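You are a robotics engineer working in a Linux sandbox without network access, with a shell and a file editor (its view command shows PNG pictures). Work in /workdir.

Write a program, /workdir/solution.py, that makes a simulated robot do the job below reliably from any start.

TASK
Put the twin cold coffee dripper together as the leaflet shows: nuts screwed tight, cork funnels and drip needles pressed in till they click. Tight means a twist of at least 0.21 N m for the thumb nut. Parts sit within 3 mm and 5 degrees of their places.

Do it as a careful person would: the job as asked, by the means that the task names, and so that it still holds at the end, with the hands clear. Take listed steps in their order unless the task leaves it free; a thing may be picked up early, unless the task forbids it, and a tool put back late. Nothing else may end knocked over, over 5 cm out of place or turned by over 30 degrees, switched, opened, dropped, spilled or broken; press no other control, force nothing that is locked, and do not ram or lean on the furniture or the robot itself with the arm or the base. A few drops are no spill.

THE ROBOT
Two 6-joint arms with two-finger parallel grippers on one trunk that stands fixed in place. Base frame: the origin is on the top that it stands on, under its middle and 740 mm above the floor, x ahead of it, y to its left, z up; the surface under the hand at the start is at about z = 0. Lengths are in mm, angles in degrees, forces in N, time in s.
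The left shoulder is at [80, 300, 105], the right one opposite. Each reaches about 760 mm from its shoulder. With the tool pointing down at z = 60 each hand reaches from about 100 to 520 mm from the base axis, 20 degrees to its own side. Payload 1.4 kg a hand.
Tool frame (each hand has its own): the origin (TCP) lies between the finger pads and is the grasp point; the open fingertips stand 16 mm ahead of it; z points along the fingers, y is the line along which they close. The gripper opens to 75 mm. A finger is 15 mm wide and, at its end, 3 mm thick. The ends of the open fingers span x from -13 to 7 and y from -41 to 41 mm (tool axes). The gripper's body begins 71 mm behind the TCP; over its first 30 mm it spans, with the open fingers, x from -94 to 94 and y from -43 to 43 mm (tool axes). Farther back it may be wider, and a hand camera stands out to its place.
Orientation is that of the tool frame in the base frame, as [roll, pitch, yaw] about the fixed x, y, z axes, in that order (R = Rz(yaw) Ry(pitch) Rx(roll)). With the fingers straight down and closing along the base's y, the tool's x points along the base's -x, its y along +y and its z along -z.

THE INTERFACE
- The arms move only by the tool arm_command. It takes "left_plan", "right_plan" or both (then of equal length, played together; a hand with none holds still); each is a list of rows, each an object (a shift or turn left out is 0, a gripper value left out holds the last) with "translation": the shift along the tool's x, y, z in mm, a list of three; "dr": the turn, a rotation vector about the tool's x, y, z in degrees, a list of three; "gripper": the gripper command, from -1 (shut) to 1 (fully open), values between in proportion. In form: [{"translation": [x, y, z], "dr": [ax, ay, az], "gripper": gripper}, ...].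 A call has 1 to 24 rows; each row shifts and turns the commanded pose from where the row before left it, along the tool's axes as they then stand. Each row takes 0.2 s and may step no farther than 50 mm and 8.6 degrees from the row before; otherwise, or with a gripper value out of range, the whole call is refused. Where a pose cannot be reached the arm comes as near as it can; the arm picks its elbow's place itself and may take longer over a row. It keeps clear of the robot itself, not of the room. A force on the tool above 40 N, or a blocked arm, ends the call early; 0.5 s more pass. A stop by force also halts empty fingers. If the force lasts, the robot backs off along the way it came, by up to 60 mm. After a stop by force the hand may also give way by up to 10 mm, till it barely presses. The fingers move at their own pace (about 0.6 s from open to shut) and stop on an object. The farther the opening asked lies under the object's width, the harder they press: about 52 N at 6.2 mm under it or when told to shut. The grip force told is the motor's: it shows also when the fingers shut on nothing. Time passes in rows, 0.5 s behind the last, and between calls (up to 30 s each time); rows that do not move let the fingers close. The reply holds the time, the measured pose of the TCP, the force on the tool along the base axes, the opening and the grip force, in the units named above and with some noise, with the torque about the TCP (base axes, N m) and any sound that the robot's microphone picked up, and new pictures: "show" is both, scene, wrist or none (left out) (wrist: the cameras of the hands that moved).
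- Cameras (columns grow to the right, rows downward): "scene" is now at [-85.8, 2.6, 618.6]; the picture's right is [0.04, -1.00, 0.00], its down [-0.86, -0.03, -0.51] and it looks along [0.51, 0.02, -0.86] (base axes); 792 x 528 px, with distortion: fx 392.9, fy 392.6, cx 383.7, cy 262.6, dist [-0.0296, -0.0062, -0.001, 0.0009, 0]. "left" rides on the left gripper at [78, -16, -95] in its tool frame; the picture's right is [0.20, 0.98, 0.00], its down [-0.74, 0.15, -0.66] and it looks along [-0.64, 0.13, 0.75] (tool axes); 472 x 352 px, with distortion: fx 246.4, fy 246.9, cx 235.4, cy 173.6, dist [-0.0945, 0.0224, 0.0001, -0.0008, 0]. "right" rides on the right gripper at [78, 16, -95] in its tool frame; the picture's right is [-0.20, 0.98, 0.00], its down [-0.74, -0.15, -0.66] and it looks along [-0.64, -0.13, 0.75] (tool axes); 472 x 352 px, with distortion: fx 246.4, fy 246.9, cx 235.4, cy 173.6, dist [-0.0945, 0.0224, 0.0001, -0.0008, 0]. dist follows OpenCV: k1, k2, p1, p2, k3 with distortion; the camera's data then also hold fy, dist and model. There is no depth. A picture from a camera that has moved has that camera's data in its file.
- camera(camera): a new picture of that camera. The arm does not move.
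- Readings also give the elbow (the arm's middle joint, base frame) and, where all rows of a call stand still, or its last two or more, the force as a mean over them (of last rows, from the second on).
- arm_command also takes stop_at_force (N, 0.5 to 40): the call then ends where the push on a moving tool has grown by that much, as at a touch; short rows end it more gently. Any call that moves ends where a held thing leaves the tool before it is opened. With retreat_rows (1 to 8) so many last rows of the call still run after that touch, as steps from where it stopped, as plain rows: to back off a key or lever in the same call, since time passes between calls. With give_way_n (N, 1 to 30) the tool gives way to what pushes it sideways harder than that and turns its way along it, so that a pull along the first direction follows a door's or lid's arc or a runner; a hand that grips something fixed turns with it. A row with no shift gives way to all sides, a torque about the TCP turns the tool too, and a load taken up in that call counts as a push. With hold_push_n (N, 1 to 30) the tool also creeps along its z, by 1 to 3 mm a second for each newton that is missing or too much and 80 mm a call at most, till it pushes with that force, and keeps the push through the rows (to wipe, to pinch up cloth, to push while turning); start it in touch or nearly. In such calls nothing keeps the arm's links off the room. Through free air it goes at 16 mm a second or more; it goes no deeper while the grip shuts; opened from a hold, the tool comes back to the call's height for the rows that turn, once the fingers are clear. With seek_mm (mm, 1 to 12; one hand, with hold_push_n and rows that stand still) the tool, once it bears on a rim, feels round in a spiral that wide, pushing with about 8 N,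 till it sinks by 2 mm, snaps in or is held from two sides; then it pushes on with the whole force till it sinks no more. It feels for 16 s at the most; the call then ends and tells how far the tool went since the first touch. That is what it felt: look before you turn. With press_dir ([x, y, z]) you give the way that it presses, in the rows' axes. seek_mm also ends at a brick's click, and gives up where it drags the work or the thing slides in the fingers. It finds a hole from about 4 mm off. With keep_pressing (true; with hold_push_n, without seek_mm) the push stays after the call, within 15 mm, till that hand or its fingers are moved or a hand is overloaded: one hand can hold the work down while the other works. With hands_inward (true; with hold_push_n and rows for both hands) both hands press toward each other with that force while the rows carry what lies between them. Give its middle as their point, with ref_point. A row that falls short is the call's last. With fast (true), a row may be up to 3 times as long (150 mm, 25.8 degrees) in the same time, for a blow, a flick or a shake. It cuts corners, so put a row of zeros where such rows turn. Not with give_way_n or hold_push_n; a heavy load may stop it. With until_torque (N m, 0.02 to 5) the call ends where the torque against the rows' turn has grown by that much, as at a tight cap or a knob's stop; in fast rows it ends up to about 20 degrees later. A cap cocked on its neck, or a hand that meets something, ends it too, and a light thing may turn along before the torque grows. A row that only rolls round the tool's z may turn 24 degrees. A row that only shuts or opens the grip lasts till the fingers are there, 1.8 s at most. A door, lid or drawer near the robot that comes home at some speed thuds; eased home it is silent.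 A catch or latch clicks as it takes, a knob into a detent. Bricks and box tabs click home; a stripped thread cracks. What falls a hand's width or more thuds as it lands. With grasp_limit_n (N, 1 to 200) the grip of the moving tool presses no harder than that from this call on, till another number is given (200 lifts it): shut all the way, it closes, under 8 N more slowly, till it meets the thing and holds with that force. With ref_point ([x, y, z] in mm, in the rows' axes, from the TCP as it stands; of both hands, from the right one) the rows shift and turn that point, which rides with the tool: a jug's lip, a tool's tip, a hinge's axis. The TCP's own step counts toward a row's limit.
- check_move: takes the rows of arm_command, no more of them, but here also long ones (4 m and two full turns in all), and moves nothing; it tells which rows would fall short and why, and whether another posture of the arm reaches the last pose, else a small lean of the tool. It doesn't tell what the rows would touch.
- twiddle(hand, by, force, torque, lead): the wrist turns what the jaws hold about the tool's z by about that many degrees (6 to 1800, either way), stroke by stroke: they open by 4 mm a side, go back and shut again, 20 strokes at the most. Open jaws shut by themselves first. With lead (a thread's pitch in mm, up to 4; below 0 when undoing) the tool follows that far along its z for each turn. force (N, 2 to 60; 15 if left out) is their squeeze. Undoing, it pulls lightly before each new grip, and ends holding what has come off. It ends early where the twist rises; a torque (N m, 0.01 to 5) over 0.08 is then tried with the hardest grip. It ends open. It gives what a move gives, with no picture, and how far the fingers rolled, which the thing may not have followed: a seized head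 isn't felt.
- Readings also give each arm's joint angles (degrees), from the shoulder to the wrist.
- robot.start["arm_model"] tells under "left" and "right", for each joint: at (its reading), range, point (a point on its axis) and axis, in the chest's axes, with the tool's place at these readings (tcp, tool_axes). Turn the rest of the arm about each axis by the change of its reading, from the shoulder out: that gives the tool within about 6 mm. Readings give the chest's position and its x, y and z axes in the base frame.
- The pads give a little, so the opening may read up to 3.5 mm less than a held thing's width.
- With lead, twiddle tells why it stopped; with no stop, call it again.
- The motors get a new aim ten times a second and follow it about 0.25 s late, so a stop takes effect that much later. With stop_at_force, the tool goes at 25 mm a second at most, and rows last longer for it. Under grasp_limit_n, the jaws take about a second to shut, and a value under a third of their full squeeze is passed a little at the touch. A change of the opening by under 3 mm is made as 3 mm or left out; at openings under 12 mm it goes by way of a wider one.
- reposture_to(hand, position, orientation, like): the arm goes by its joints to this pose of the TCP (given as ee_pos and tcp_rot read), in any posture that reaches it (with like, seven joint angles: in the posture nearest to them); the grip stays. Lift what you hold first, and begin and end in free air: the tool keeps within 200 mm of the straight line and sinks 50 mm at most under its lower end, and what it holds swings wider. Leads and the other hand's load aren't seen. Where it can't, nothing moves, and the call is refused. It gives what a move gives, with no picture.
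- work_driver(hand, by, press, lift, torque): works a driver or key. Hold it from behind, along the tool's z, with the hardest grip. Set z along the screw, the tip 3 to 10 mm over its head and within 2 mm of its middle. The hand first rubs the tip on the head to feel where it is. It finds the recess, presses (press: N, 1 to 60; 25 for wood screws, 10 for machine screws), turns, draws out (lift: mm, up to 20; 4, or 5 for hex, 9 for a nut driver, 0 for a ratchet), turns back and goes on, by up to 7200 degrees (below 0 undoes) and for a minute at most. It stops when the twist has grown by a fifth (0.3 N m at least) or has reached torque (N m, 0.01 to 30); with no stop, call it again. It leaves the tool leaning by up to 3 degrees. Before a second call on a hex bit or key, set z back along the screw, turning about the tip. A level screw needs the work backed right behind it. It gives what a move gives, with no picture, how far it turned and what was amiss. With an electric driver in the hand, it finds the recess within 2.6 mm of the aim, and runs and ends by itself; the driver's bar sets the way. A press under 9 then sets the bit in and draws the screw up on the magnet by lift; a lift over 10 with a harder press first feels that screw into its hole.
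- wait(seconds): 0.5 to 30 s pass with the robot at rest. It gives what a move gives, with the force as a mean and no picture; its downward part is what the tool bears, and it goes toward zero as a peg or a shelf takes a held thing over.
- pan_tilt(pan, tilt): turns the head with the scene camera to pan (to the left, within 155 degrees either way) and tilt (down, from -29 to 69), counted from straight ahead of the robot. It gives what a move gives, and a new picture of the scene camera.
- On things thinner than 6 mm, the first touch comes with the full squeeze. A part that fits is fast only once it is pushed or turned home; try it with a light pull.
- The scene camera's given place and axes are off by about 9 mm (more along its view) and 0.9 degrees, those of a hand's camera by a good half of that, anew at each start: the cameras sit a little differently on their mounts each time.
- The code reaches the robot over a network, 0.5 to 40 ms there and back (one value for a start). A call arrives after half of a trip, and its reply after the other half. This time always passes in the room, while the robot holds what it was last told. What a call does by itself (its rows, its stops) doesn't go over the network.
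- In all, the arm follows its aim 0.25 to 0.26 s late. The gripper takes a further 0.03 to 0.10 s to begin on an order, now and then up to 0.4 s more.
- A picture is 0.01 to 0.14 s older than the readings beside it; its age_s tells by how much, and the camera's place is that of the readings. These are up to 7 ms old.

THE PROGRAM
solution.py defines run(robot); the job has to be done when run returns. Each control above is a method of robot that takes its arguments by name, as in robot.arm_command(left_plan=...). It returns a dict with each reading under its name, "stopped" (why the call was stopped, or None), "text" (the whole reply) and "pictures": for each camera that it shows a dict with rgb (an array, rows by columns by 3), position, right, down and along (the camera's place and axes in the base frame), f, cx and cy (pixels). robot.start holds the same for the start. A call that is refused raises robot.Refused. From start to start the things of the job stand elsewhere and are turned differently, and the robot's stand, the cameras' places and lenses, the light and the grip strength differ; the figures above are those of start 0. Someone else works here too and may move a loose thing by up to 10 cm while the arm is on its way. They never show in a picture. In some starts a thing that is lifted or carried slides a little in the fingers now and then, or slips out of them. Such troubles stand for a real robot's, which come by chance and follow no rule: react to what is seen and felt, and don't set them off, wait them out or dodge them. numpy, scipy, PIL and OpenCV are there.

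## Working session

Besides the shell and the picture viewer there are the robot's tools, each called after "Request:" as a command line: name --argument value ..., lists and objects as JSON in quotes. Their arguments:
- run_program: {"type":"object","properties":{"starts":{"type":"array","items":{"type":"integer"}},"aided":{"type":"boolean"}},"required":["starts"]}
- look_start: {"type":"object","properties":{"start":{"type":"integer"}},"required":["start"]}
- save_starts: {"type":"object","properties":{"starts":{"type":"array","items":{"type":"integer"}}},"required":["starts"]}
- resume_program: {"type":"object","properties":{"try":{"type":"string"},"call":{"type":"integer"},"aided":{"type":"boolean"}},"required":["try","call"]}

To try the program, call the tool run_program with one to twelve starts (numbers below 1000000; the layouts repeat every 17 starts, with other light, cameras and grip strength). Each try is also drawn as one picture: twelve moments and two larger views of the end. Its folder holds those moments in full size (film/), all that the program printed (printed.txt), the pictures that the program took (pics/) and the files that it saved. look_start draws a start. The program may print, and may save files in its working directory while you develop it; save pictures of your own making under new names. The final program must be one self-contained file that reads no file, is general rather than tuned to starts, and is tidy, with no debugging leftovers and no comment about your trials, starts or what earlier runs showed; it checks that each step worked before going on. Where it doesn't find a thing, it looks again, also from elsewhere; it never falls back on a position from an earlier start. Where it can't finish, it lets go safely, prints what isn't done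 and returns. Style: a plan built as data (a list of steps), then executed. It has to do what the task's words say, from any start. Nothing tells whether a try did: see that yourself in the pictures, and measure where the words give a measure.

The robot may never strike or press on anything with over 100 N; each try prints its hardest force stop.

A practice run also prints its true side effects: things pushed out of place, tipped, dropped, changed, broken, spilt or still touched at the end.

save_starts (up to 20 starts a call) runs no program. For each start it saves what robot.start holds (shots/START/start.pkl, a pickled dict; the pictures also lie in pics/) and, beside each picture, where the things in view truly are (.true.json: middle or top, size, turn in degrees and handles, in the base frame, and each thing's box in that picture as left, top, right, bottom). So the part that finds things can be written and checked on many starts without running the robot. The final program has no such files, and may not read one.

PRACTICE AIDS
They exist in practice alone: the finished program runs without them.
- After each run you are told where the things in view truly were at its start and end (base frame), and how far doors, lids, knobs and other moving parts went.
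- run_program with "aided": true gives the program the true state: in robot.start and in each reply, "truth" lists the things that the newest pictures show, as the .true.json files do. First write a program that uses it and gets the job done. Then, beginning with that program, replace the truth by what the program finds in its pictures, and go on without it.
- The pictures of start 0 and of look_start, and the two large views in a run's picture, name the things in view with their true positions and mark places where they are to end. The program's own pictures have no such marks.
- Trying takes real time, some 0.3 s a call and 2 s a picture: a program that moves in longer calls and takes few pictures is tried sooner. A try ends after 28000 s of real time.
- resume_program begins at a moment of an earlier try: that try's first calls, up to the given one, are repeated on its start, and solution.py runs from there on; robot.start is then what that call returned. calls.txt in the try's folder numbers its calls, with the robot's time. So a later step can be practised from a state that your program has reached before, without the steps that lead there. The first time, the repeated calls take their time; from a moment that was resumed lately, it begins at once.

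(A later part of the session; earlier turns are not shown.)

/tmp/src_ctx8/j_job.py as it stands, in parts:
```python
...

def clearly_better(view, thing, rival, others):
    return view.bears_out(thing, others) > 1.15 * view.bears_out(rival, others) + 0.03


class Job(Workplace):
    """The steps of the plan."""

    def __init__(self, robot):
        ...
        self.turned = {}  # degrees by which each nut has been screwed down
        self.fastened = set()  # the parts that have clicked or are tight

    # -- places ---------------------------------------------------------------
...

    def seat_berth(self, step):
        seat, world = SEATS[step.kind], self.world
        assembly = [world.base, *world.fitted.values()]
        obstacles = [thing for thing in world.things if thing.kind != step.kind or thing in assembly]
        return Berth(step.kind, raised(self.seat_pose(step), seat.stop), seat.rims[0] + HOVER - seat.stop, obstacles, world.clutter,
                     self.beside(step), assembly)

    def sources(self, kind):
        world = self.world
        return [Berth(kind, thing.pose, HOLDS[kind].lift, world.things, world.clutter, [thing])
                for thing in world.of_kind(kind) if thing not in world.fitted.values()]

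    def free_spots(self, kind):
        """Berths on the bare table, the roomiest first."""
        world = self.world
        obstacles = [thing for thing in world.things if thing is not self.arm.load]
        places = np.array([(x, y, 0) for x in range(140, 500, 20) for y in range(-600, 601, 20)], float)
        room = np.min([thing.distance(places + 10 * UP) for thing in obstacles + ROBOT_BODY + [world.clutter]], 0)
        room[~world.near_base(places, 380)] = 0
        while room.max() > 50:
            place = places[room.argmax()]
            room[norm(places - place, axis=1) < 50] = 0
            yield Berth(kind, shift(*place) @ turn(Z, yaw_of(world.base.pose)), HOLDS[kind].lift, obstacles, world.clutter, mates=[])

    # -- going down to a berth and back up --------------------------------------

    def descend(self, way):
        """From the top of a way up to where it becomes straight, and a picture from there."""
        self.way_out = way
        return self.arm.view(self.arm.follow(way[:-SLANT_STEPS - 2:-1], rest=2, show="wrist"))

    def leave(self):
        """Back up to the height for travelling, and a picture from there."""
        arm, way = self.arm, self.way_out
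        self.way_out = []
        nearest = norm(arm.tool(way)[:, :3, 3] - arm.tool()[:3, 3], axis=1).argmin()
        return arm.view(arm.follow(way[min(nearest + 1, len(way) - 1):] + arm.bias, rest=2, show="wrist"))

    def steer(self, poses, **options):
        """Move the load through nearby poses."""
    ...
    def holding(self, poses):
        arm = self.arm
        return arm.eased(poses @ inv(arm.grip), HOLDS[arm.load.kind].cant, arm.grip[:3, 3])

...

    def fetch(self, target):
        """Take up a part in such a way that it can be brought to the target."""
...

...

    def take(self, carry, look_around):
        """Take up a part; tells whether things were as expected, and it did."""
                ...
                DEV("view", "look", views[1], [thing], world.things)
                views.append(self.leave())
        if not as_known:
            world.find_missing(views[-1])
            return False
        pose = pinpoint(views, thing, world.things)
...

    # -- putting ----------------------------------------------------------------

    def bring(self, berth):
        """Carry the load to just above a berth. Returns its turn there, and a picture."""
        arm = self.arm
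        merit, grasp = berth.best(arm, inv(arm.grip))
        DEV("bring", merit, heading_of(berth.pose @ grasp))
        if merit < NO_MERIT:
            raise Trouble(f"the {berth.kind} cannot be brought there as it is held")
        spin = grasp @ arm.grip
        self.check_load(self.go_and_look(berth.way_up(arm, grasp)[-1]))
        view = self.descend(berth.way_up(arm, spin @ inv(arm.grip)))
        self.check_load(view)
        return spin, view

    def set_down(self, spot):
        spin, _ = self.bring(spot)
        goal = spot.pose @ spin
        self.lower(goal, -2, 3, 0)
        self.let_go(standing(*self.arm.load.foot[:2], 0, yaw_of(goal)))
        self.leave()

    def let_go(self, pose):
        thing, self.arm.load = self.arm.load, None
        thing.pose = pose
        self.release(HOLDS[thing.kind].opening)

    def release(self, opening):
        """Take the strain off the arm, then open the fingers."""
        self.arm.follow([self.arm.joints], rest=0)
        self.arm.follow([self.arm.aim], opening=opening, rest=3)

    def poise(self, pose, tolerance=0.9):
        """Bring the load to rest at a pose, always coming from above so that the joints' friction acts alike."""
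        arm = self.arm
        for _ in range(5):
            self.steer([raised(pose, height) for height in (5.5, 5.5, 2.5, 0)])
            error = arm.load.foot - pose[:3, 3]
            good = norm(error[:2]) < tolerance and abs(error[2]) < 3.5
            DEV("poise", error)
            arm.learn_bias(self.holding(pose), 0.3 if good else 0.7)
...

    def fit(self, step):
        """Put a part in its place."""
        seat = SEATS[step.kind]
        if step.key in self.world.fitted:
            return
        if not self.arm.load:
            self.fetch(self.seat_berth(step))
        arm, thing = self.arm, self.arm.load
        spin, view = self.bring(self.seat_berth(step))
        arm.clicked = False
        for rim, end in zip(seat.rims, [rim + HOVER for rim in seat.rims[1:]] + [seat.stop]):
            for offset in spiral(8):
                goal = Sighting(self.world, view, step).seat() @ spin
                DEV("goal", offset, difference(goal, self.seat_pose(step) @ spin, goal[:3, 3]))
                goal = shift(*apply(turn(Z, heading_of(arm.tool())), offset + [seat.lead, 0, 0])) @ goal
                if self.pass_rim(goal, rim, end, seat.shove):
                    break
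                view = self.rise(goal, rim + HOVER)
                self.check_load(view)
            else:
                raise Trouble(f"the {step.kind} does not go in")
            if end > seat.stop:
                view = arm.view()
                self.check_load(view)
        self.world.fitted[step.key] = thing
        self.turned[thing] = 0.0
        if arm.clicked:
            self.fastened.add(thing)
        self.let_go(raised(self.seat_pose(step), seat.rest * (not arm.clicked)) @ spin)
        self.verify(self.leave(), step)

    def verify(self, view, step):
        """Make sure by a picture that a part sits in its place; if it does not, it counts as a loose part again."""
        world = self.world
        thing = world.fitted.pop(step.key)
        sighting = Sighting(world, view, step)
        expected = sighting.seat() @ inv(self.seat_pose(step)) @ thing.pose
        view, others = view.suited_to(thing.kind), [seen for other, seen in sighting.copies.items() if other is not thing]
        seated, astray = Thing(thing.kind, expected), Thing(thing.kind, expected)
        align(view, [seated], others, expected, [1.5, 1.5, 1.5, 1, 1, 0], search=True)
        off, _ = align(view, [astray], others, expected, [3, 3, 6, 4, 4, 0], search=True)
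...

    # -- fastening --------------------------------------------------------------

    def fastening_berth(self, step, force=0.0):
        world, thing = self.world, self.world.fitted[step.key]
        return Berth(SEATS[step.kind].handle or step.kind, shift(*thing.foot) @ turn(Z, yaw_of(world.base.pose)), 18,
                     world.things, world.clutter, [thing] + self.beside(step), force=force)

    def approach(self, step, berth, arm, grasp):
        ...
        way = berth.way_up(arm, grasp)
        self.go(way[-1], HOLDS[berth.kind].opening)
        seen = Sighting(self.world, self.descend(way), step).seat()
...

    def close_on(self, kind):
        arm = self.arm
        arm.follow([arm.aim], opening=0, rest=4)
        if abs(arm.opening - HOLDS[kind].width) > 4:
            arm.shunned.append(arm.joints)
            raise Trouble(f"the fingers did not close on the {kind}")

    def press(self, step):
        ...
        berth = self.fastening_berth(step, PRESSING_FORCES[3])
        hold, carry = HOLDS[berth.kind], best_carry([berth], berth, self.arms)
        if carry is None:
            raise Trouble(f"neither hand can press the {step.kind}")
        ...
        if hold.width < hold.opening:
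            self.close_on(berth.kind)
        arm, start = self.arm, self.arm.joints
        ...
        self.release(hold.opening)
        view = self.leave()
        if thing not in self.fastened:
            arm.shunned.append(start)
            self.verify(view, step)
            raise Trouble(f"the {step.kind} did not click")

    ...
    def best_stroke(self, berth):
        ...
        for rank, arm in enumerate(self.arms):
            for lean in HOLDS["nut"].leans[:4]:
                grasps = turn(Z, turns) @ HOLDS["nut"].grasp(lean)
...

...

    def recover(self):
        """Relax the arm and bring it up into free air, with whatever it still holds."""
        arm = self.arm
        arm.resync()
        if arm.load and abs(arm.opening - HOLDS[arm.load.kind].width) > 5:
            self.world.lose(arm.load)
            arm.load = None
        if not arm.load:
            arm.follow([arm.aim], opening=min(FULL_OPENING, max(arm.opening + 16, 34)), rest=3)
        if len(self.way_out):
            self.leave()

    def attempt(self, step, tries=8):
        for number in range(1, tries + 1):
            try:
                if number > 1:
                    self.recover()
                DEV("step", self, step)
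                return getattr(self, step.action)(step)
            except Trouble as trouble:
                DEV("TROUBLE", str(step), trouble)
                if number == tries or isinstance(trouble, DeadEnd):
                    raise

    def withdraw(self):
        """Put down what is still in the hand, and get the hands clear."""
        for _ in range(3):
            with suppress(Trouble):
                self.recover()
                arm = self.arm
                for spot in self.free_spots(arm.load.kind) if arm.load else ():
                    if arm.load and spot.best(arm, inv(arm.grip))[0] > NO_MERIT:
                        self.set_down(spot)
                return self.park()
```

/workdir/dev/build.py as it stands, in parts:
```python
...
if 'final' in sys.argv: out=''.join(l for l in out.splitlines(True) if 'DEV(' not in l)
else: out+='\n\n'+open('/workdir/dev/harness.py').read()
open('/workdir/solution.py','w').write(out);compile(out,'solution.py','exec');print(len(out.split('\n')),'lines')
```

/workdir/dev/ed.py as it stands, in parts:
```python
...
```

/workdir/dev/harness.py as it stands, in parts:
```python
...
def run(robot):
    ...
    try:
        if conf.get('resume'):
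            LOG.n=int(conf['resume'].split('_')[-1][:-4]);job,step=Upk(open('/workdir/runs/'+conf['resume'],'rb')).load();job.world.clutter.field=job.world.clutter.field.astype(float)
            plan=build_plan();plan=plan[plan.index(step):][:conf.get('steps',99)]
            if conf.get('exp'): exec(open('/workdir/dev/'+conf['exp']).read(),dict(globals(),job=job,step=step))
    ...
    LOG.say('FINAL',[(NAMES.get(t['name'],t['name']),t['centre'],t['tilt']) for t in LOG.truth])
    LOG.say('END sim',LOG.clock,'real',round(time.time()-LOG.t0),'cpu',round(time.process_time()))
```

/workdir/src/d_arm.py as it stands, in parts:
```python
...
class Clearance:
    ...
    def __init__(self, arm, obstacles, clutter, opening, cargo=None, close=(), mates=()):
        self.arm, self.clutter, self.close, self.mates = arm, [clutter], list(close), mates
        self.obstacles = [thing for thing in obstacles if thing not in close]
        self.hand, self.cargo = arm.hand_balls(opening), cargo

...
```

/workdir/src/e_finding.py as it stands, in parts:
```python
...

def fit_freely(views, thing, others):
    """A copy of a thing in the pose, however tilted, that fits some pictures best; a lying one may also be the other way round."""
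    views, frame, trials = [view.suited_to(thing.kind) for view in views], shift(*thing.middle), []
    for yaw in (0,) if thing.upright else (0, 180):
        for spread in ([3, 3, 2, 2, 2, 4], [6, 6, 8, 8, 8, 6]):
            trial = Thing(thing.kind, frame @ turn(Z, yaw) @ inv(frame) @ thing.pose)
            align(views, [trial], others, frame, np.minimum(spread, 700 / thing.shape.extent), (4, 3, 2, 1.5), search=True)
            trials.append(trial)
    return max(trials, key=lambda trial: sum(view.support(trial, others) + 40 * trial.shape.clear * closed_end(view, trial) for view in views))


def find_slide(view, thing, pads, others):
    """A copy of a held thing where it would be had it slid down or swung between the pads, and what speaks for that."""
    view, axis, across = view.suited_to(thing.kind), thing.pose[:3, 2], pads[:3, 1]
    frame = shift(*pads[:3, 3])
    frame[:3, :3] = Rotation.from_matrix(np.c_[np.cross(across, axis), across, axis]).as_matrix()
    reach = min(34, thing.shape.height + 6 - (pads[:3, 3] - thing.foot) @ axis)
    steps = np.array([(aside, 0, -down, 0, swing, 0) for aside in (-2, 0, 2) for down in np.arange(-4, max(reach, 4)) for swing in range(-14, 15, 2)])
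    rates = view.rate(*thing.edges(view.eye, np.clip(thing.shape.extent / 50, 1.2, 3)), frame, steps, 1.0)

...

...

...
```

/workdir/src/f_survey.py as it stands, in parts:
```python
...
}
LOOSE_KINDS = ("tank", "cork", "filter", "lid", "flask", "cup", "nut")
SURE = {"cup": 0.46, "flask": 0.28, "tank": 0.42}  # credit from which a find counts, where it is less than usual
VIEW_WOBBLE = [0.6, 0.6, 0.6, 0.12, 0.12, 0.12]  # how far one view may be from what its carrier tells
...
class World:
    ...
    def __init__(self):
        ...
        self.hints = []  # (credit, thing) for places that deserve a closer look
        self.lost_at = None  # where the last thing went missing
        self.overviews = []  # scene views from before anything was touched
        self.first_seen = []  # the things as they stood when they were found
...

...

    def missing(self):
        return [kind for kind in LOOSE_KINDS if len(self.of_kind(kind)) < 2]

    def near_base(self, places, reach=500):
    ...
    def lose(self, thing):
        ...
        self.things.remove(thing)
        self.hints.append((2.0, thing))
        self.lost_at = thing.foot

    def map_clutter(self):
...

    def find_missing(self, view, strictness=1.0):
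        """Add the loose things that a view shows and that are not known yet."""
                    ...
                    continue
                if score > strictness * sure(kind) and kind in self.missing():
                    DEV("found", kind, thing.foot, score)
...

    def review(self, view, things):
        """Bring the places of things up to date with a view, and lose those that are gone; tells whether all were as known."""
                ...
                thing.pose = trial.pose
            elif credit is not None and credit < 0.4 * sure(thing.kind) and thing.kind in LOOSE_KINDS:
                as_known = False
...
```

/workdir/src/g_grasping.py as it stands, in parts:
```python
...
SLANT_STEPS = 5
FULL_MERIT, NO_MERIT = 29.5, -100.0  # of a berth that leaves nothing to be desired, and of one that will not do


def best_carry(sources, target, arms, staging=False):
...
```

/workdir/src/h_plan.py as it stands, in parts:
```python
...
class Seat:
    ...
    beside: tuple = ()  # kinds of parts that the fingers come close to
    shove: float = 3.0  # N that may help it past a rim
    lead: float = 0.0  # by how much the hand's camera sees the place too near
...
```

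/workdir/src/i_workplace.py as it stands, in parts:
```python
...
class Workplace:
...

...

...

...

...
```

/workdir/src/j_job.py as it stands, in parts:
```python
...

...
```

```bash
cd /workdir; python3 - <<'E'
exec(open('/workdir/dev/ed.py').read())
# ---- e_finding
between('e','def fit_freely(','def find_slide(','''def fit_freely(views, thing, others):
    """A copy of a thing in the pose that fits some pictures best: tilted as it is thought to be, unless it clearly is not."""
    views, frame, trials = [view.suited_to(thing.kind) for view in views], shift(*thing.middle), []
    for yaw in (0,) if thing.upright else (0, 180):  # a lying thing may be the other way round
        for spread, trust in ([4, 4, 1.5, 0, 0, 4 * thing.directed], 1.15), ([4, 4, 4, 4, 4, 4], 1), ([7, 7, 8, 12, 12, 6], 1):
            trial = Thing(thing.kind, frame @ turn(Z, yaw) @ inv(frame) @ thing.pose)
            align(views, [trial], others, frame, np.minimum(spread, 700 / thing.shape.extent), (4, 3, 2, 1.5), search=True)
            supports = [view.support(trial, others) + 40 * trial.shape.clear * closed_end(view, trial) for view in views]
            trials.append((trust * (sum(supports) + 40), trial))
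            DEV("free", yaw, trial.middle, tilt_of(trial.pose), supports)
    return max(trials, key=lambda trial: trial[0])[1]


def overall_credit(views, thing, others):
    credits = [credit_for(view.suited_to(thing.kind), likeness(view.colours(others), thing.kind), thing, opaque(others)) for view in views]
    return np.mean([credit for credit in credits if credit is not None] or [0.0])


''')
# ---- f_survey
sub('f','''LOOSE_KINDS = ("tank", "cork", "filter", "lid", "flask", "cup", "nut")
''','''LOOSE_KINDS = ("tank", "cork", "filter", "lid", "flask", "cup", "nut")  # these stand on the bare table
FLAT_KINDS = (*FIXTURES, "shelf rest")
''')
sub('f','''        self.lost_at = None  # where the last thing went missing
''','''        self.lost_at = None  # where a thing went missing that has not been searched for yet
''')
sub('f','''    def missing(self):
        return [kind for kind in LOOSE_KINDS if len(self.of_kind(kind)) < 2]
''','''    def missing(self, kinds=LOOSE_KINDS):
        return [kind for kind in kinds if len(self.of_kind(kind)) < len(SEATS[kind].places)]

    def on_base(self, thing):
        return self.base.distance(thing.middle * [1, 1, 0] + 10 * UP) < 10

    def astray(self, thing):
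        """Whether a part that is not fitted lies in the way, or does not stand straight."""
        return tilt_of(thing.pose) > 0.5 or self.on_base(thing)
''')
sub('f','''        self.hints.append((2.0, thing))
        self.lost_at = thing.foot
''','''        self.lost_at = thing.middle
''')
sub('f','def find_missing(self, view, strictness=1.0):','def find_missing(self, view):')
sub('f','if score > strictness * sure(kind) and','if score > sure(kind) and')
sub('f','''    def review(self, view, things):''','''    def find_fallen(self, view, kind):
        """What in a view could be a missing part, wherever and however it has come to rest; the likeliest first."""
        colours = view.colours(self.things)

        def free(middles):
            room = np.min([thing.distance(middles) for thing in self.things + ROBOT_BODY], 0)
            return (room > 3) & view.unhidden(middles, opaque(self.things))

        finds = find(view, colours, kind, all_stances(kind, 0), free, self.things)
        for flat in self.things:
            top = flat.foot[2] + flat.shape.height
            if flat.kind in FLAT_KINDS and flat.distance(np.r_[self.lost_at[:2], top]) < 70:
                over = lambda middles: free(middles) & (flat.distance(middles * [1, 1, 0] + top * UP) < 3)
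                finds += find(view, colours, kind, all_stances(kind, top), over, self.things, most=3)
        homes = [self.of_kind(rack)[0].pose @ place for rack in FIXTURES for held, place in FIXTURES[rack][1] if held == kind]
        for pose in homes + [self.seat(kind, place) for place in SEATS[kind].places]:
            if all(norm(pose[:3, 3] - other.foot) > 20 for other in self.of_kind(kind)):
                thing = Thing(kind, pose)
                finds.append((refit(view.suited_to(kind), likeness(colours, kind), thing, self.things) or 0.0, thing))
        finds.sort(key=lambda item: -item[0])
        DEV("fallen", kind, [(round(credit, 2), thing.middle, round(tilt_of(thing.pose))) for credit, thing in finds[:4]])
        return [thing for credit, thing in finds if credit > 0.6 * sure(kind)]

    def review(self, view, things):''')
sub('f','''credit < 0.4 * sure(thing.kind) and thing.kind in LOOSE_KINDS:''','''credit < 0.4 * sure(thing.kind):''')
# ---- i_workplace
between('i','    def viewpoint(','    def survey(','''    def viewpoint(self, arm, target, distance, postures=(), eyes=()):
        """The best posture from which a hand's camera sees a place, and its merit; unlike some postures, and away from some eyes."""
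        grids = np.meshgrid(np.arange(0, 360, 20.0), [20.0, 35.0, 50.0, 65.0, 80.0], np.arange(0, 360, 30.0))
        azimuth, elevation, roll = (grid.ravel() for grid in grids)
        clearance, sights = self.clearance(arm), shift(*target) @ turn(Z, azimuth) @ turn(Y, 90 + elevation)
        for further in (0, 50, 100):
            cameras = sights @ shift(z=-distance - further) @ turn(Z, roll) @ turn(X, -15)
            joints = arm.joints_for(cameras @ inv(arm.mount))
            merits = 0.5 * elevation - 0.03 * travel(joints, arm.aim) - 0.2 * further
            if len(postures):
                merits += 0.6 * np.min([np.minimum(norm((joints - other)[:, 3:], axis=1), 70) for other in postures], 0)
            if len(eyes):
                merits += 70 * np.min([np.minimum(norm(sights[:, :3, 2] - (target - eye) / norm(target - eye), axis=1), 0.8) for eye in eyes], 0)
            usable = np.flatnonzero((joint_margin(joints) > 4) & (elevation > 30 - 0.1 * target[2]))
            for k in usable[np.argsort(-merits[usable])]:
                hidden = any(thing.hides(target[None], cameras[k, :3, 3])[0] for thing in self.world.things + ROBOT_BODY
                             if thing.distance(target) > 0)
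                if not hidden and (clearance(joints[k]) > TRAVEL_ROOM + 15).all():
                    return merits[k], joints[k]
        return NO_MERIT, None

    def look_at(self, target, distance, earlier=()):
        """A picture of a place by the hand that is better placed for it, from another side than earlier ones; None where there is none."""
        options = [(*self.viewpoint(arm, target, distance, eyes=[view.eye for view in earlier]), arm) for arm in self.arms]
        merit, posture, arm = max(options, key=lambda option: option[0] + 12 * (option[2] is self.arm))
        if posture is not None:
            self.use(arm)
            return self.go_and_look(posture, FULL_OPENING)

    def look_from_head(self, target):
        self.park()
        view = self.head.look(np.degrees(np.arctan2(target[1], target[0] + 40)))
        locate_camera(view, self.world.things, self.world.base.foot, CAMERA_DOUBT)
        return view

''')
sub('i','[2, 2, 2, 0.3, 0.3, 0.3]','CAMERA_DOUBT',2)
sub('i','''class Workplace:''','''CAMERA_DOUBT = [2, 2, 2, 0.3, 0.3, 0.3]  # how far off a calibrated camera may still be


class Workplace:''')
sub('i','self.search(LOOSE_KINDS, views + close_ups)','self.search(views + close_ups)')
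between('i','    def search(',None,'''    def search(self, views=()):
        """Look around for the missing parts; if one has just been lost, there first, and also for fallen ones."""
        world, views, tried, doubted = self.world, list(views), [], []
        for number in range(16):
            missing = world.missing(SEATS)
            if not missing:
                break
            if world.lost_at is not None and number == 1:
                view = self.look_from_head(world.lost_at)
            else:
                place = world.lost_at if world.lost_at is not None and number == 0 else world.next_look(missing, views, tried)
                tried.append(np.r_[place[:2], world.level_at(place) + 15])
                DEV("search", missing, tried[-1])
                view = self.look_at(tried[-1], 230, views[-2:])
            if view:
                views.append(view)
                world.find_missing(view)
                DEV("view", "search", view, world.things, world.things)
                for kind in world.missing(SEATS) if world.lost_at is not None else ():
                    self.follow_up(world.find_fallen(view, kind), doubted)
        world.lost_at = None

    def follow_up(self, finds, doubted):
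        """Examine the likeliest of some finds that have not been doubted before, and keep the first that is borne out."""
        for _ in range(2):
            find = next((find for find in finds if all(norm(find.middle - place) > 20 for place in doubted)), None)
            if find:
                doubted.append(find.middle)
                seen = self.examine(find)
                if seen:
                    return self.world.things.append(seen)

    def examine(self, thing):
        """A copy of a part as pictures from two sides show it; None if they do not bear it out."""
        others, views = [other for other in self.world.things if other is not thing], []
        top = np.r_[thing.middle[:2], apply(thing.pose, thing.shape.surface)[:, 2].max() - 2]
        for _ in range(2):
            view = self.look_at(top, 150 + 0.6 * thing.shape.extent, views)
            if view:
                locate_camera(view, others, top, CAMERA_DOUBT)
                views.append(view)
        if not views:
            raise Trouble(f"neither hand's camera gets a view of the {thing.kind}")
        seen = fit_freely(views, thing, others)
        credit = overall_credit(views, seen, others)
        DEV("examined", thing.kind, thing.middle, seen.middle, tilt_of(seen.pose), credit)
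        DEV("truth", self.arm, seen)
        [DEV("view", "examine", view, [seen], others) for view in views]
        return seen if credit > 0.85 * sure(thing.kind) else None
''')
sub('f','''    def on_base(self, thing):''','''    def level_at(self, place):
        """The height of the top of whatever is under a place."""
        heights = np.arange(0, place[2], 3.0)
        column = np.c_[np.tile(place[:2], (len(heights), 1)), heights]
        return heights[np.min([thing.distance(column) for thing in self.things], 0) < 4].max(initial=0.0)

    def on_base(self, thing):''')
E
```

```text
(no output)
```

```bash
cd /workdir; python3 - <<'E'
exec(open('/workdir/dev/ed.py').read())
sub('f','''        self.lost_at = None  # where a thing went missing that has not been searched for yet
''','''        self.lost_at = None  # where the last thing went missing
        self.searched = True  # since then
''')
sub('f','''        self.lost_at = thing.middle
''','''        self.lost_at, self.searched = thing.middle, False
''')
sub('i','''        world.lost_at = None

''','''        world.searched = True

''')
sub('i','if one has just been lost, there first, and also for fallen ones.','if one has been lost, there first, and also for fallen ones.')

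between('j','def clearly_better(','class Job(','')
between('j','    def seat_berth(','    # -- going down','''    def seat_berth(self, step):
        seat, world = SEATS[step.kind], self.world
        assembly = [world.base, *world.fitted.values()]
        obstacles = [thing for thing in world.things if thing.kind != step.kind or thing in assembly]
        return Berth(step.kind, HOLDS[step.kind], raised(self.seat_pose(step), seat.stop), seat.rims[0] + HOVER - seat.stop,
                     obstacles, world.clutter, self.beside(step), assembly)

    def sources(self, kind):
        """Berths of the parts that are still to be fitted; of one alone, if that is astray."""
        world, berths = self.world, []
        loose = [thing for thing in world.of_kind(kind) if thing not in world.fitted.values()]
        for thing in [thing for thing in loose if world.astray(thing)][:1] or loose:
            hold = HOLDS[kind] if thing.upright else HOLDS.get(f"lying {kind}", HOLDS[kind])
            surface = apply(thing.pose, thing.shape.surface)
            touching = [other for other in world.things if other is not thing and other.distance(surface).min() < 3]
            lift = max(hold.lift, (SEATS[kind].rims[0] + HOVER) * world.on_base(thing))
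            berths.append(Berth(kind, hold, thing.pose, lift, world.things, world.clutter, [thing] + touching))
        return berths

    def free_spots(self, kind, hold, lying=False):
        """Berths where a part can be left on the bare table, the roomiest first; the shelf goes back on its rest."""
        world = self.world
        obstacles = [thing for thing in world.things if thing is not self.arm.load]
        if lying:
            stances = [resting(kind, tilt, yaw) for tilt in FALLEN_TILTS.get(kind, ())[:1] for yaw in range(0, 360, 45)]
        else:
            stances = [turn(Z, yaw_of(world.base.pose) + yaw) for yaw in {"leg": (0, 90), "needle": (), "shelf": ()}.get(kind, (0,))]
            for rest in world.of_kind("shelf rest") if kind == "shelf" else ():
                yield Berth(kind, hold, raised(rest.pose, rest.shape.height), hold.lift, obstacles, world.clutter, [rest], [rest])
        places = np.array([(x, y, 0) for x in range(140, 500, 20) for y in range(-600, 601, 20)], float)
        room = np.min([thing.distance(places + 10 * UP) for thing in obstacles + ROBOT_BODY + [world.clutter]], 0)
        room[~world.near_base(places, 380)] = 0
        while room.max() > 50:
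            place = places[room.argmax()]
            room[norm(places - place, axis=1) < 50] = 0
            for stance in stances:
                yield Berth(kind, hold, shift(*place) @ stance, hold.lift, obstacles, world.clutter, mates=[])

''')
sub('j','HOLDS[arm.load.kind].cant, arm.grip','arm.hold.cant, arm.grip')
between('j','    def fetch(','    def take(','''    def fetch(self, step):
        """Take up a part in such a way that it can be brought to its place."""
        for _ in range(10):
            if not self.world.searched or not self.sources(step.kind):
                self.search()
            sources, seat = self.sources(step.kind), self.seat_berth(step)
            if not sources:
                raise DeadEnd(f"no {step.kind} is to be found")
            carry = self.next_carry(sources, seat)
            if self.take(carry):
                if carry.target is seat:
                    return
                self.set_down(carry.target)
        raise Trouble(f"the {step.kind} is not where it seemed to be")

    def next_carry(self, sources, seat):
        """The way to bring a part to its seat or, if it lies awkwardly, to a handier spot first."""
        kind, hold, thing = seat.kind, sources[0].hold, sources[0].close[0]
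        direct = Carry(NO_MERIT) if self.world.astray(thing) and kind != "needle" else best_carry(sources, seat, self.arms)
        if direct.merit > GOOD_MERIT:
            return direct
        options = [replace(direct, merit=direct.merit + 15)] if direct.arm else []
        for lying in (False,) if thing.upright else (False, True):
            for spot in self.free_spots(kind, hold, lying):
                carry = best_carry(sources, spot, self.arms, staging=True)
                if carry.arm:
                    erecting = lying and kind != "needle"
                    goal = replace(spot, pose=standing(*spot.pose[:2, 3])) if erecting else seat
                    onward = best_carry([spot.as_source()], goal, self.arms, staging=erecting)
                    if onward.arm:
                        options.append(replace(carry, merit=min(carry.merit, onward.merit - 10) - 25 * lying))
                if any(option.merit > GOOD_MERIT + 15 - 2 * len(options) - 25 * lying for option in options):
                    return max(options, key=lambda option: option.merit)
        if not options:
            raise Trouble(f"neither hand can get at the {kind}")
        return max(options, key=lambda option: option.merit)

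''')
between('j','    def take(','    def steer_dummy' if False else '    # -- putting','''    def take(self, carry):
        """Take up a part; tells whether things were as expected, and it did."""
        self.use(carry.arm)
        arm, world, source = self.arm, self.world, carry.source
        thing, hold = source.close[0], source.hold
        DEV("take", thing.kind, thing.foot, arm.name, carry.merit, 180 - tilt_of(carry.grasp), heading_of(thing.pose @ carry.grasp), "to", carry.target.pose[:3, 3], tilt_of(carry.target.pose))
        views = [self.go_and_look(source.way_up(arm, carry.grasp)[-1], hold.opening)]
        near = [other for other in world.things if other.kind in LOOSE_KINDS and other not in world.fitted.values()
                and other is not thing and other not in self.doubted and norm(other.foot - thing.foot) < 200]
        as_known = world.review(views[0], [thing] + near)
        DEV("view", "approach", views[0], [thing] + near, world.things)
        if as_known:
            views.append(self.descend(replace(source, pose=thing.pose).way_up(arm, carry.grasp)))
            as_known = world.review(views[1], [thing])
            if not as_known:
                DEV("view", "look", views[1], [thing], world.things)
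                views.append(self.leave())
        if not as_known:
            world.find_missing(views[-1])
            if thing not in world.things:
                arm.shunned.append(views[0].reading)
            return False
        pose = pinpoint(views, thing, world.things)
        DEV("view", "look", views[1], [Thing(thing.kind, pose)], [other for other in world.things if other is not thing])
        DEV("truth", arm, Thing(thing.kind, pose))
        self.way_out = replace(source, pose=pose).way_up(arm, carry.grasp)
        tool = pose @ carry.grasp
        heights = np.linspace(source.lift, 1, int(source.lift / 10) + 2)[1:]
        arm.glide(arm.eased(np.array([raised(tool, height) for height in heights]), hold.cant, hold.pads))
        arm.settle(tool)
        self.close_on(source)
        slip = difference(inv(arm.tool()) @ pose, inv(carry.grasp), hold.pads)
        arm.load, arm.hold, arm.grip = thing, hold, nudge(slip * [1, 0, 1, 0, 1, 0], hold.pads) @ inv(carry.grasp)
        DEV("gripped", arm.opening, slip)
        if thing.kind == "shelf" and not world.of_kind("shelf rest"):
            world.things.append(Thing("shelf rest", thing.pose @ shift(z=-FIXTURES["shelf"][0])))
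        self.check_load(self.leave(), carry.target)
        return True

    def check_load(self, view, target):
        """Make sure that the part is still between the fingers, and that it has not slid on its way to a seat."""
        arm, thing = self.arm, self.arm.load
        if abs(arm.opening - arm.hold.width) > 5:
            raise Trouble(f"the {thing.kind} has left the fingers")
        others = [other for other in self.world.things if other is not thing]
        slid, proof = find_slide(view, thing, arm.tool() @ shift(*arm.hold.pads), opaque(others))
        DEV("truth", arm, thing)
        DEV("view", "inhand", view, [slid if proof > arm.hold.proof else thing], others)
        if proof > arm.hold.proof:
            DEV("SLID", slid.foot - thing.foot, proof)
            thing.pose, arm.grip = slid.pose, inv(arm.tool()) @ slid.pose
            if self.world.base in target.mates and thing.kind != "needle":
                raise Trouble(f"the {thing.kind} has slid in the fingers")

''')
between('j','    def bring(','    def release(','''    def bring(self, berth):
        """Carry the load to just above a berth. Returns its turn there, and a picture."""
        arm = self.arm
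        merit, grasp = berth.best(arm, inv(arm.grip))
        DEV("bring", merit, heading_of(berth.pose @ grasp))
        if merit < NO_MERIT:
            raise Trouble(f"the {berth.kind} cannot be brought there as it is held")
        spin = grasp @ arm.grip
        self.check_load(self.go_and_look(berth.way_up(arm, grasp)[-1]), berth)
        view = self.descend(berth.way_up(arm, spin @ inv(arm.grip)))
        self.check_load(view, berth)
        return spin, view

    def set_down(self, spot):
        """Lower the load on a free spot till it comes no further, and leave it there."""
        goal = spot.pose @ self.bring(spot)[0]
        self.poise(raised(goal, 12), 2.0)
        for depth in range(-5, -36, -6):
            if not self.lower(goal, depth, depth + 3.5, 0):
                break
        self.let_go(shift(*(self.arm.load.foot - goal[:3, 3])[:2]) @ goal)
        self.leave()

    def put_aside(self, stances=(False, True)):
        """Set the load down on the best of the free spots, if there is any; lying only if it has to be."""
        arm = self.arm
        for lying in stances:
            spots = list(self.free_spots(arm.load.kind, arm.hold, lying))
            merits = [spot.best(arm, inv(arm.grip))[0] - 0.02 * norm(spot.pose[:3, 3] - arm.load.foot) for spot in spots]
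            if max(merits, default=NO_MERIT) > NO_MERIT:
                return self.set_down(spots[np.argmax(merits)])

    def let_go(self, pose):
        thing, self.arm.load = self.arm.load, None
        thing.pose = pose
        self.release(self.arm.hold.opening)

''')
between('j','    def fit(','    # -- fastening','''    def fit(self, step):
        """Put a part in its place."""
        seat = SEATS[step.kind]
        if step.key in self.world.fitted:
            return
        if not self.arm.load:
            self.fetch(step)
        arm, thing, berth = self.arm, self.arm.load, self.seat_berth(step)
        spin, view = self.bring(berth)
        arm.clicked = False
        for rim, end in zip(seat.rims, [rim + HOVER for rim in seat.rims[1:]] + [seat.stop]):
            for offset in spiral(seat.pecks):
                goal = Sighting(self.world, view, step).seat() @ spin
                DEV("goal", offset, difference(goal, self.seat_pose(step) @ spin, goal[:3, 3]))
                goal = shift(*apply(turn(Z, heading_of(arm.tool())), offset + [seat.lead, 0, 0])) @ goal
                if self.pass_rim(goal, rim, end, seat.shove):
                    break
                view = self.rise(goal, rim + HOVER)
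                self.check_load(view, berth)
            else:
                raise Trouble(f"the {step.kind} does not go in")
            if end > seat.stop:
                view = arm.view()
                self.check_load(view, berth)
        self.world.fitted[step.key] = thing
        self.turned[thing] = 0.0
        if arm.clicked:
            self.fastened.add(thing)
        self.let_go(raised(self.seat_pose(step), seat.rest * (not arm.clicked)) @ spin)
        if not self.seems_seated(self.leave(), step):
            self.inspect(step)

    def seems_seated(self, view, step):
        """Whether one picture leaves no doubt that a part sits in its place."""
        world = self.world
        thing = world.fitted.pop(step.key)
        sighting = Sighting(world, view, step)
        world.fitted[step.key] = thing
        expected = sighting.seat() @ inv(self.seat_pose(step)) @ thing.pose
        view, others = view.suited_to(thing.kind), [seen for other, seen in sighting.copies.items() if other is not thing]
        seated, astray = Thing(thing.kind, expected), Thing(thing.kind, expected)
        align([view], [seated], others, expected, [1.5, 1.5, 1.5, 1, 1, 0], search=True)
        off = align([view], [astray], others, expected, [3, 3, 6, 4, 4, 0], search=True)
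        match, rival = view.bears_out(seated, others), view.bears_out(astray, others)
        DEV("VERIFY", str(step), off, match, rival)
        DEV("view", "verify", view, [astray], others)
        DEV("truth", self.arm, thing)
        return match > 0.3 and (rival < 1.15 * match + 0.03 or (np.abs(off) < SEAT_TOLERANCE).all())

    def inspect(self, step):
        """Make sure from two sides that a part sits in its place; if it does not, it counts as a loose part again."""
        world, thing = self.world, self.world.fitted[step.key]
        seen = self.examine(thing)
        if seen:
            off = difference(seen.pose, thing.pose, thing.middle)
            DEV("INSPECT", off)
            if (np.abs(off) < SEAT_TOLERANCE)[:5].all():
                return
        del world.fitted[step.key]
        self.fastened.discard(thing)
        if seen is None:
            world.lose(thing)
            raise Trouble(f"the {thing.kind} is not in its place")
        thing.pose = seen.pose
        raise Trouble(f"the {thing.kind} sits askew")

''')
sub('j','''        world, thing = self.world, self.world.fitted[step.key]
        return Berth(SEATS[step.kind].handle or step.kind, shift(*thing.foot) @ turn(Z, yaw_of(world.base.pose)), 18,
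''','''        world, thing = self.world, self.world.fitted[step.key]
        return Berth(step.kind, HOLDS[SEATS[step.kind].handle or step.kind], standing(*thing.foot, yaw_of(world.base.pose)), 18,
''')
sub('j','self.go(way[-1], HOLDS[berth.kind].opening)','self.go(way[-1], berth.hold.opening)')
sub('j','''    def close_on(self, kind):''','''    def close_on(self, berth):''')
sub('j','''HOLDS[kind].width) > 4:''','''berth.hold.width) > 4:''')
sub('j','''did not close on the {kind}")''','''did not close on the {berth.kind}")''')
sub('j','''        hold, carry = HOLDS[berth.kind], best_carry([berth], berth, self.arms)
        if carry is None:''','''        hold, carry = berth.hold, best_carry([berth], berth, self.arms)
        if carry.arm is None:''')
sub('j','self.close_on(berth.kind)','self.close_on(berth)')
sub('j','''        view = self.leave()
        if thing not in self.fastened:
            arm.shunned.append(start)
            self.verify(view, step)
''','''        self.leave()
        if thing not in self.fastened:
            arm.shunned.append(start)
''')
sub('j','''        view = self.leave()
        if nut not in self.fastened:
            self.verify(view, step)
''','''        self.leave()
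        if nut not in self.fastened:
''')
sub('j','HOLDS["nut"].leans[:4]','HOLDS["nut"].leans')
between('j','    def recover(',None,'''    def recover(self):
        """Relax the arm and bring it up into free air, with whatever it still holds."""
        arm = self.arm
        arm.resync()
        if arm.load and abs(arm.opening - arm.hold.width) > 5:
            self.world.lose(arm.load)
            arm.load = None
        if not arm.load:
            arm.follow([arm.aim], opening=min(FULL_OPENING, max(arm.opening + 16, 34)), rest=3)
        if len(self.way_out):
            self.leave()

    def start_afresh(self, step):
        """After trouble, set down what is held so as to take it anew, or see whether the step's part is still in its place."""
        self.recover()
        if self.arm.load:
            self.put_aside(stances=(False,) if self.seat_berth(step).best(self.arm, inv(self.arm.grip))[0] > NO_MERIT else (False, True))
        elif step.key in self.world.fitted:
            with suppress(Trouble):
                self.inspect(step)

    def attempt(self, step, tries=8):
        for number in range(1, tries + 1):
            try:
                if number > 1:
                    self.start_afresh(step)
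                DEV("step", self, step)
                return getattr(self, step.action)(step)
            except Exception as trouble:
                DEV("TROUBLE", str(step), trouble, *[] if isinstance(trouble, Trouble) else ["CRASH", traceback.format_exc()])
                if number == tries or isinstance(trouble, DeadEnd):
                    raise

    def withdraw(self):
        """Put down what is still in the hand, and get the hands clear."""
        for _ in range(3):
            with suppress(Trouble):
                self.recover()
                if self.arm.load:
                    self.put_aside()
                return self.park()
''')
sub('j','''        self.fastened = set()  # the parts that have clicked or are tight
''','''        self.fastened = set()  # the parts that have clicked or are tight
''')
sub('g','''FULL_MERIT, NO_MERIT = 29.5, -100.0  # of a berth that leaves nothing to be desired, and of one that will not do
''','''FULL_MERIT, NO_MERIT = 29.5, -100.0  # of a berth that leaves nothing to be desired, and of one that will not do
GOOD_MERIT = 10.0  # of a carry that needs no stop on the way
''')
sub('h','''    shove: float = 3.0  # N that may help it past a rim
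''','''    pecks: int = 7  # tries at a rim before it is taken anew
    shove: float = 3.0  # N that may help it past a rim
''')
sub('h','("cup", "tank"), shove=0,','("cup", "tank"), pecks=20, shove=0,')
sub('z','except Trouble as trouble:','except Exception as trouble:')
E
grep -n "doubted" src/j_job.py
```

```text
147:                and other is not thing and other not in self.doubted and norm(other.foot - thing.foot) < 200]
```

```bash
cd /workdir; python3 - <<'E'
exec(open('/workdir/dev/ed.py').read())
sub('j','''and other is not thing and other not in self.doubted and norm''','''and other is not thing and look_around and norm''')
sub('j','def take(self, carry):','def take(self, carry, look_around):')
sub('j','''        for _ in range(10):
            if not self.world.searched''','''        for attempt in range(10):
            if not self.world.searched''')
sub('j','if self.take(carry):','if self.take(carry, look_around=attempt < 3):')
sub('d','''[thing for thing in obstacles if thing not in close]''','''[thing for thing in obstacles if thing not in close and thing is not arm.load]''')
sub('i','''        obstacles = [thing for thing in self.world.things if thing is not arm.load]
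        return Clearance(arm, obstacles,''','''        return Clearance(arm, self.world.things,''')
sub('/workdir/dev/harness.py',"job.world.clutter.field=job.world.clutter.field.astype(float)\n","job.world.clutter.field=job.world.clutter.field.astype(float);job.world.__dict__.setdefault('searched',job.world.lost_at is None)\n            for a in job.arms: a.__dict__.setdefault('hold',a.load and HOLDS[a.load.kind])\n")
sub('/workdir/dev/harness.py',"""        if conf.get('resume'):
""","""        if isinstance(conf.get('resume'),list):
            clock=lambda f:float([l for l in open('/workdir/runs/'+f.split('/')[0]+'/log.txt') if l.startswith('STEP') and f.split('/')[1] in l][0].split()[-3])
            conf['resume']=min(conf['resume'],key=lambda f:abs(clock(f)-robot.start['clock']))
        if conf.get('resume'):
""")
sub('/workdir/dev/harness.py',"'cpu',round(time.process_time()))","'cpu',round(time.process_time()),'rss',__import__('resource').getrusage(0).ru_maxrss//1024)")
E
cat > dev/st.py <<'E'
exec(open('/workdir/dev/inhand_data.py').read().split("if __name__")[0])
def load(f):
    job,step=Upk(open('/workdir/runs/'+f,'rb')).load();job.world.clutter.field=job.world.clutter.field.astype(float);job.world.__dict__.setdefault('searched',True)
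    for a in job.arms: a.__dict__.setdefault('hold',a.load and HOLDS[a.load.kind])
    return job,step
def states(run): return sorted([f.split('runs/')[1] for f in glob.glob(f'/workdir/runs/{run}/state_*.pkl')],key=lambda f:int(f.split('_')[-1][:-4]))
RUNS=[f'039_start{k}' for k in (1,3,4,6,7)]+[f'043_start{k}' for k in (0,2,5,8,9,10,11,12,13,14,15,16)]
E
cat > dev/sim_plan.py <<'E'
exec(open('/workdir/dev/st.py').read())
# plan all carries for each layout without moving
for run in RUNS:
    job,_=load(states(run)[0]);w=job.world;out=[];t0=time.time()
    ns=len(list(job.free_spots('cup',HOLDS['cup'])))
    for step in build_plan():
        if step.action!='fit': continue
        for hop in range(4):
            src,seat=job.sources(step.kind),job.seat_berth(step)
            try: c=job.next_carry(src,seat)
            except Trouble as e: out.append(f'{step.kind}:FAIL');c=None;th=src[0].close[0];break
            th=c.source.close[0]
            if c.arm is not job.arm: job.arms.reverse()
            if c.target is seat: break
            out.append(f'{step.kind}:STAGE({c.merit:.0f})');th.pose=c.target.pose
        if c and (c.merit<30 or step.kind=='leg'): out.append(f'{step.kind}:{c.merit:.0f}/{180-tilt_of(c.grasp):.0f}')
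        if step.kind=='shelf': w.things.append(Thing('shelf rest',th.pose@shift(z=-12)))
        th.pose=job.seat_pose(step);w.fitted[step.key]=th
    print(run,'spots',ns,round(time.time()-t0,1),' '.join(out),flush=True)
E
export OMP_NUM_THREADS=1 OPENBLAS_NUM_THREADS=1; python3 dev/sim_plan.py
```

```text
039_start1 spots 10 2.3 leg:52/18 leg:46/30
039_start3 spots 16 2.7 leg:56/18 leg:56/18
039_start4 spots 14 2.1 leg:54/18 leg:52/22 filter:23/50
039_start6 spots 14 2.2 leg:56/18 leg:53/22
039_start7 spots 12 4.0 leg:56/18 leg:54/14 nut:STAGE(38) lid:STAGE(34)
043_start0 spots 10 3.5 leg:48/26 leg:47/30 nut:STAGE(45) tank:29/56 lid:30/39
043_start2 spots 14 3.1 leg:55/18 leg:48/26
043_start5 spots 15 2.3 leg:55/18 leg:53/22
043_start8 spots 16 2.2 leg:52/18 leg:48/26
043_start9 spots 14 2.2 leg:56/18 leg:53/18
043_start10 spots 10 3.0 leg:52/18 leg:48/22 nut:STAGE(39)
043_start11 spots 11 3.3 leg:46/30 leg:41/36 nut:STAGE(41)
043_start12 spots 14 2.8 leg:55/18 leg:48/26
043_start13 spots 15 2.2 leg:56/18 leg:54/18
043_start14 spots 13 2.2 cork:STAGE(36) leg:54/18 leg:53/22
043_start15 spots 14 2.8 leg:56/18 leg:55/18
043_start16 spots 13 4.1 leg:56/18 leg:55/18 nut:STAGE(29) lid:STAGE(44)
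```

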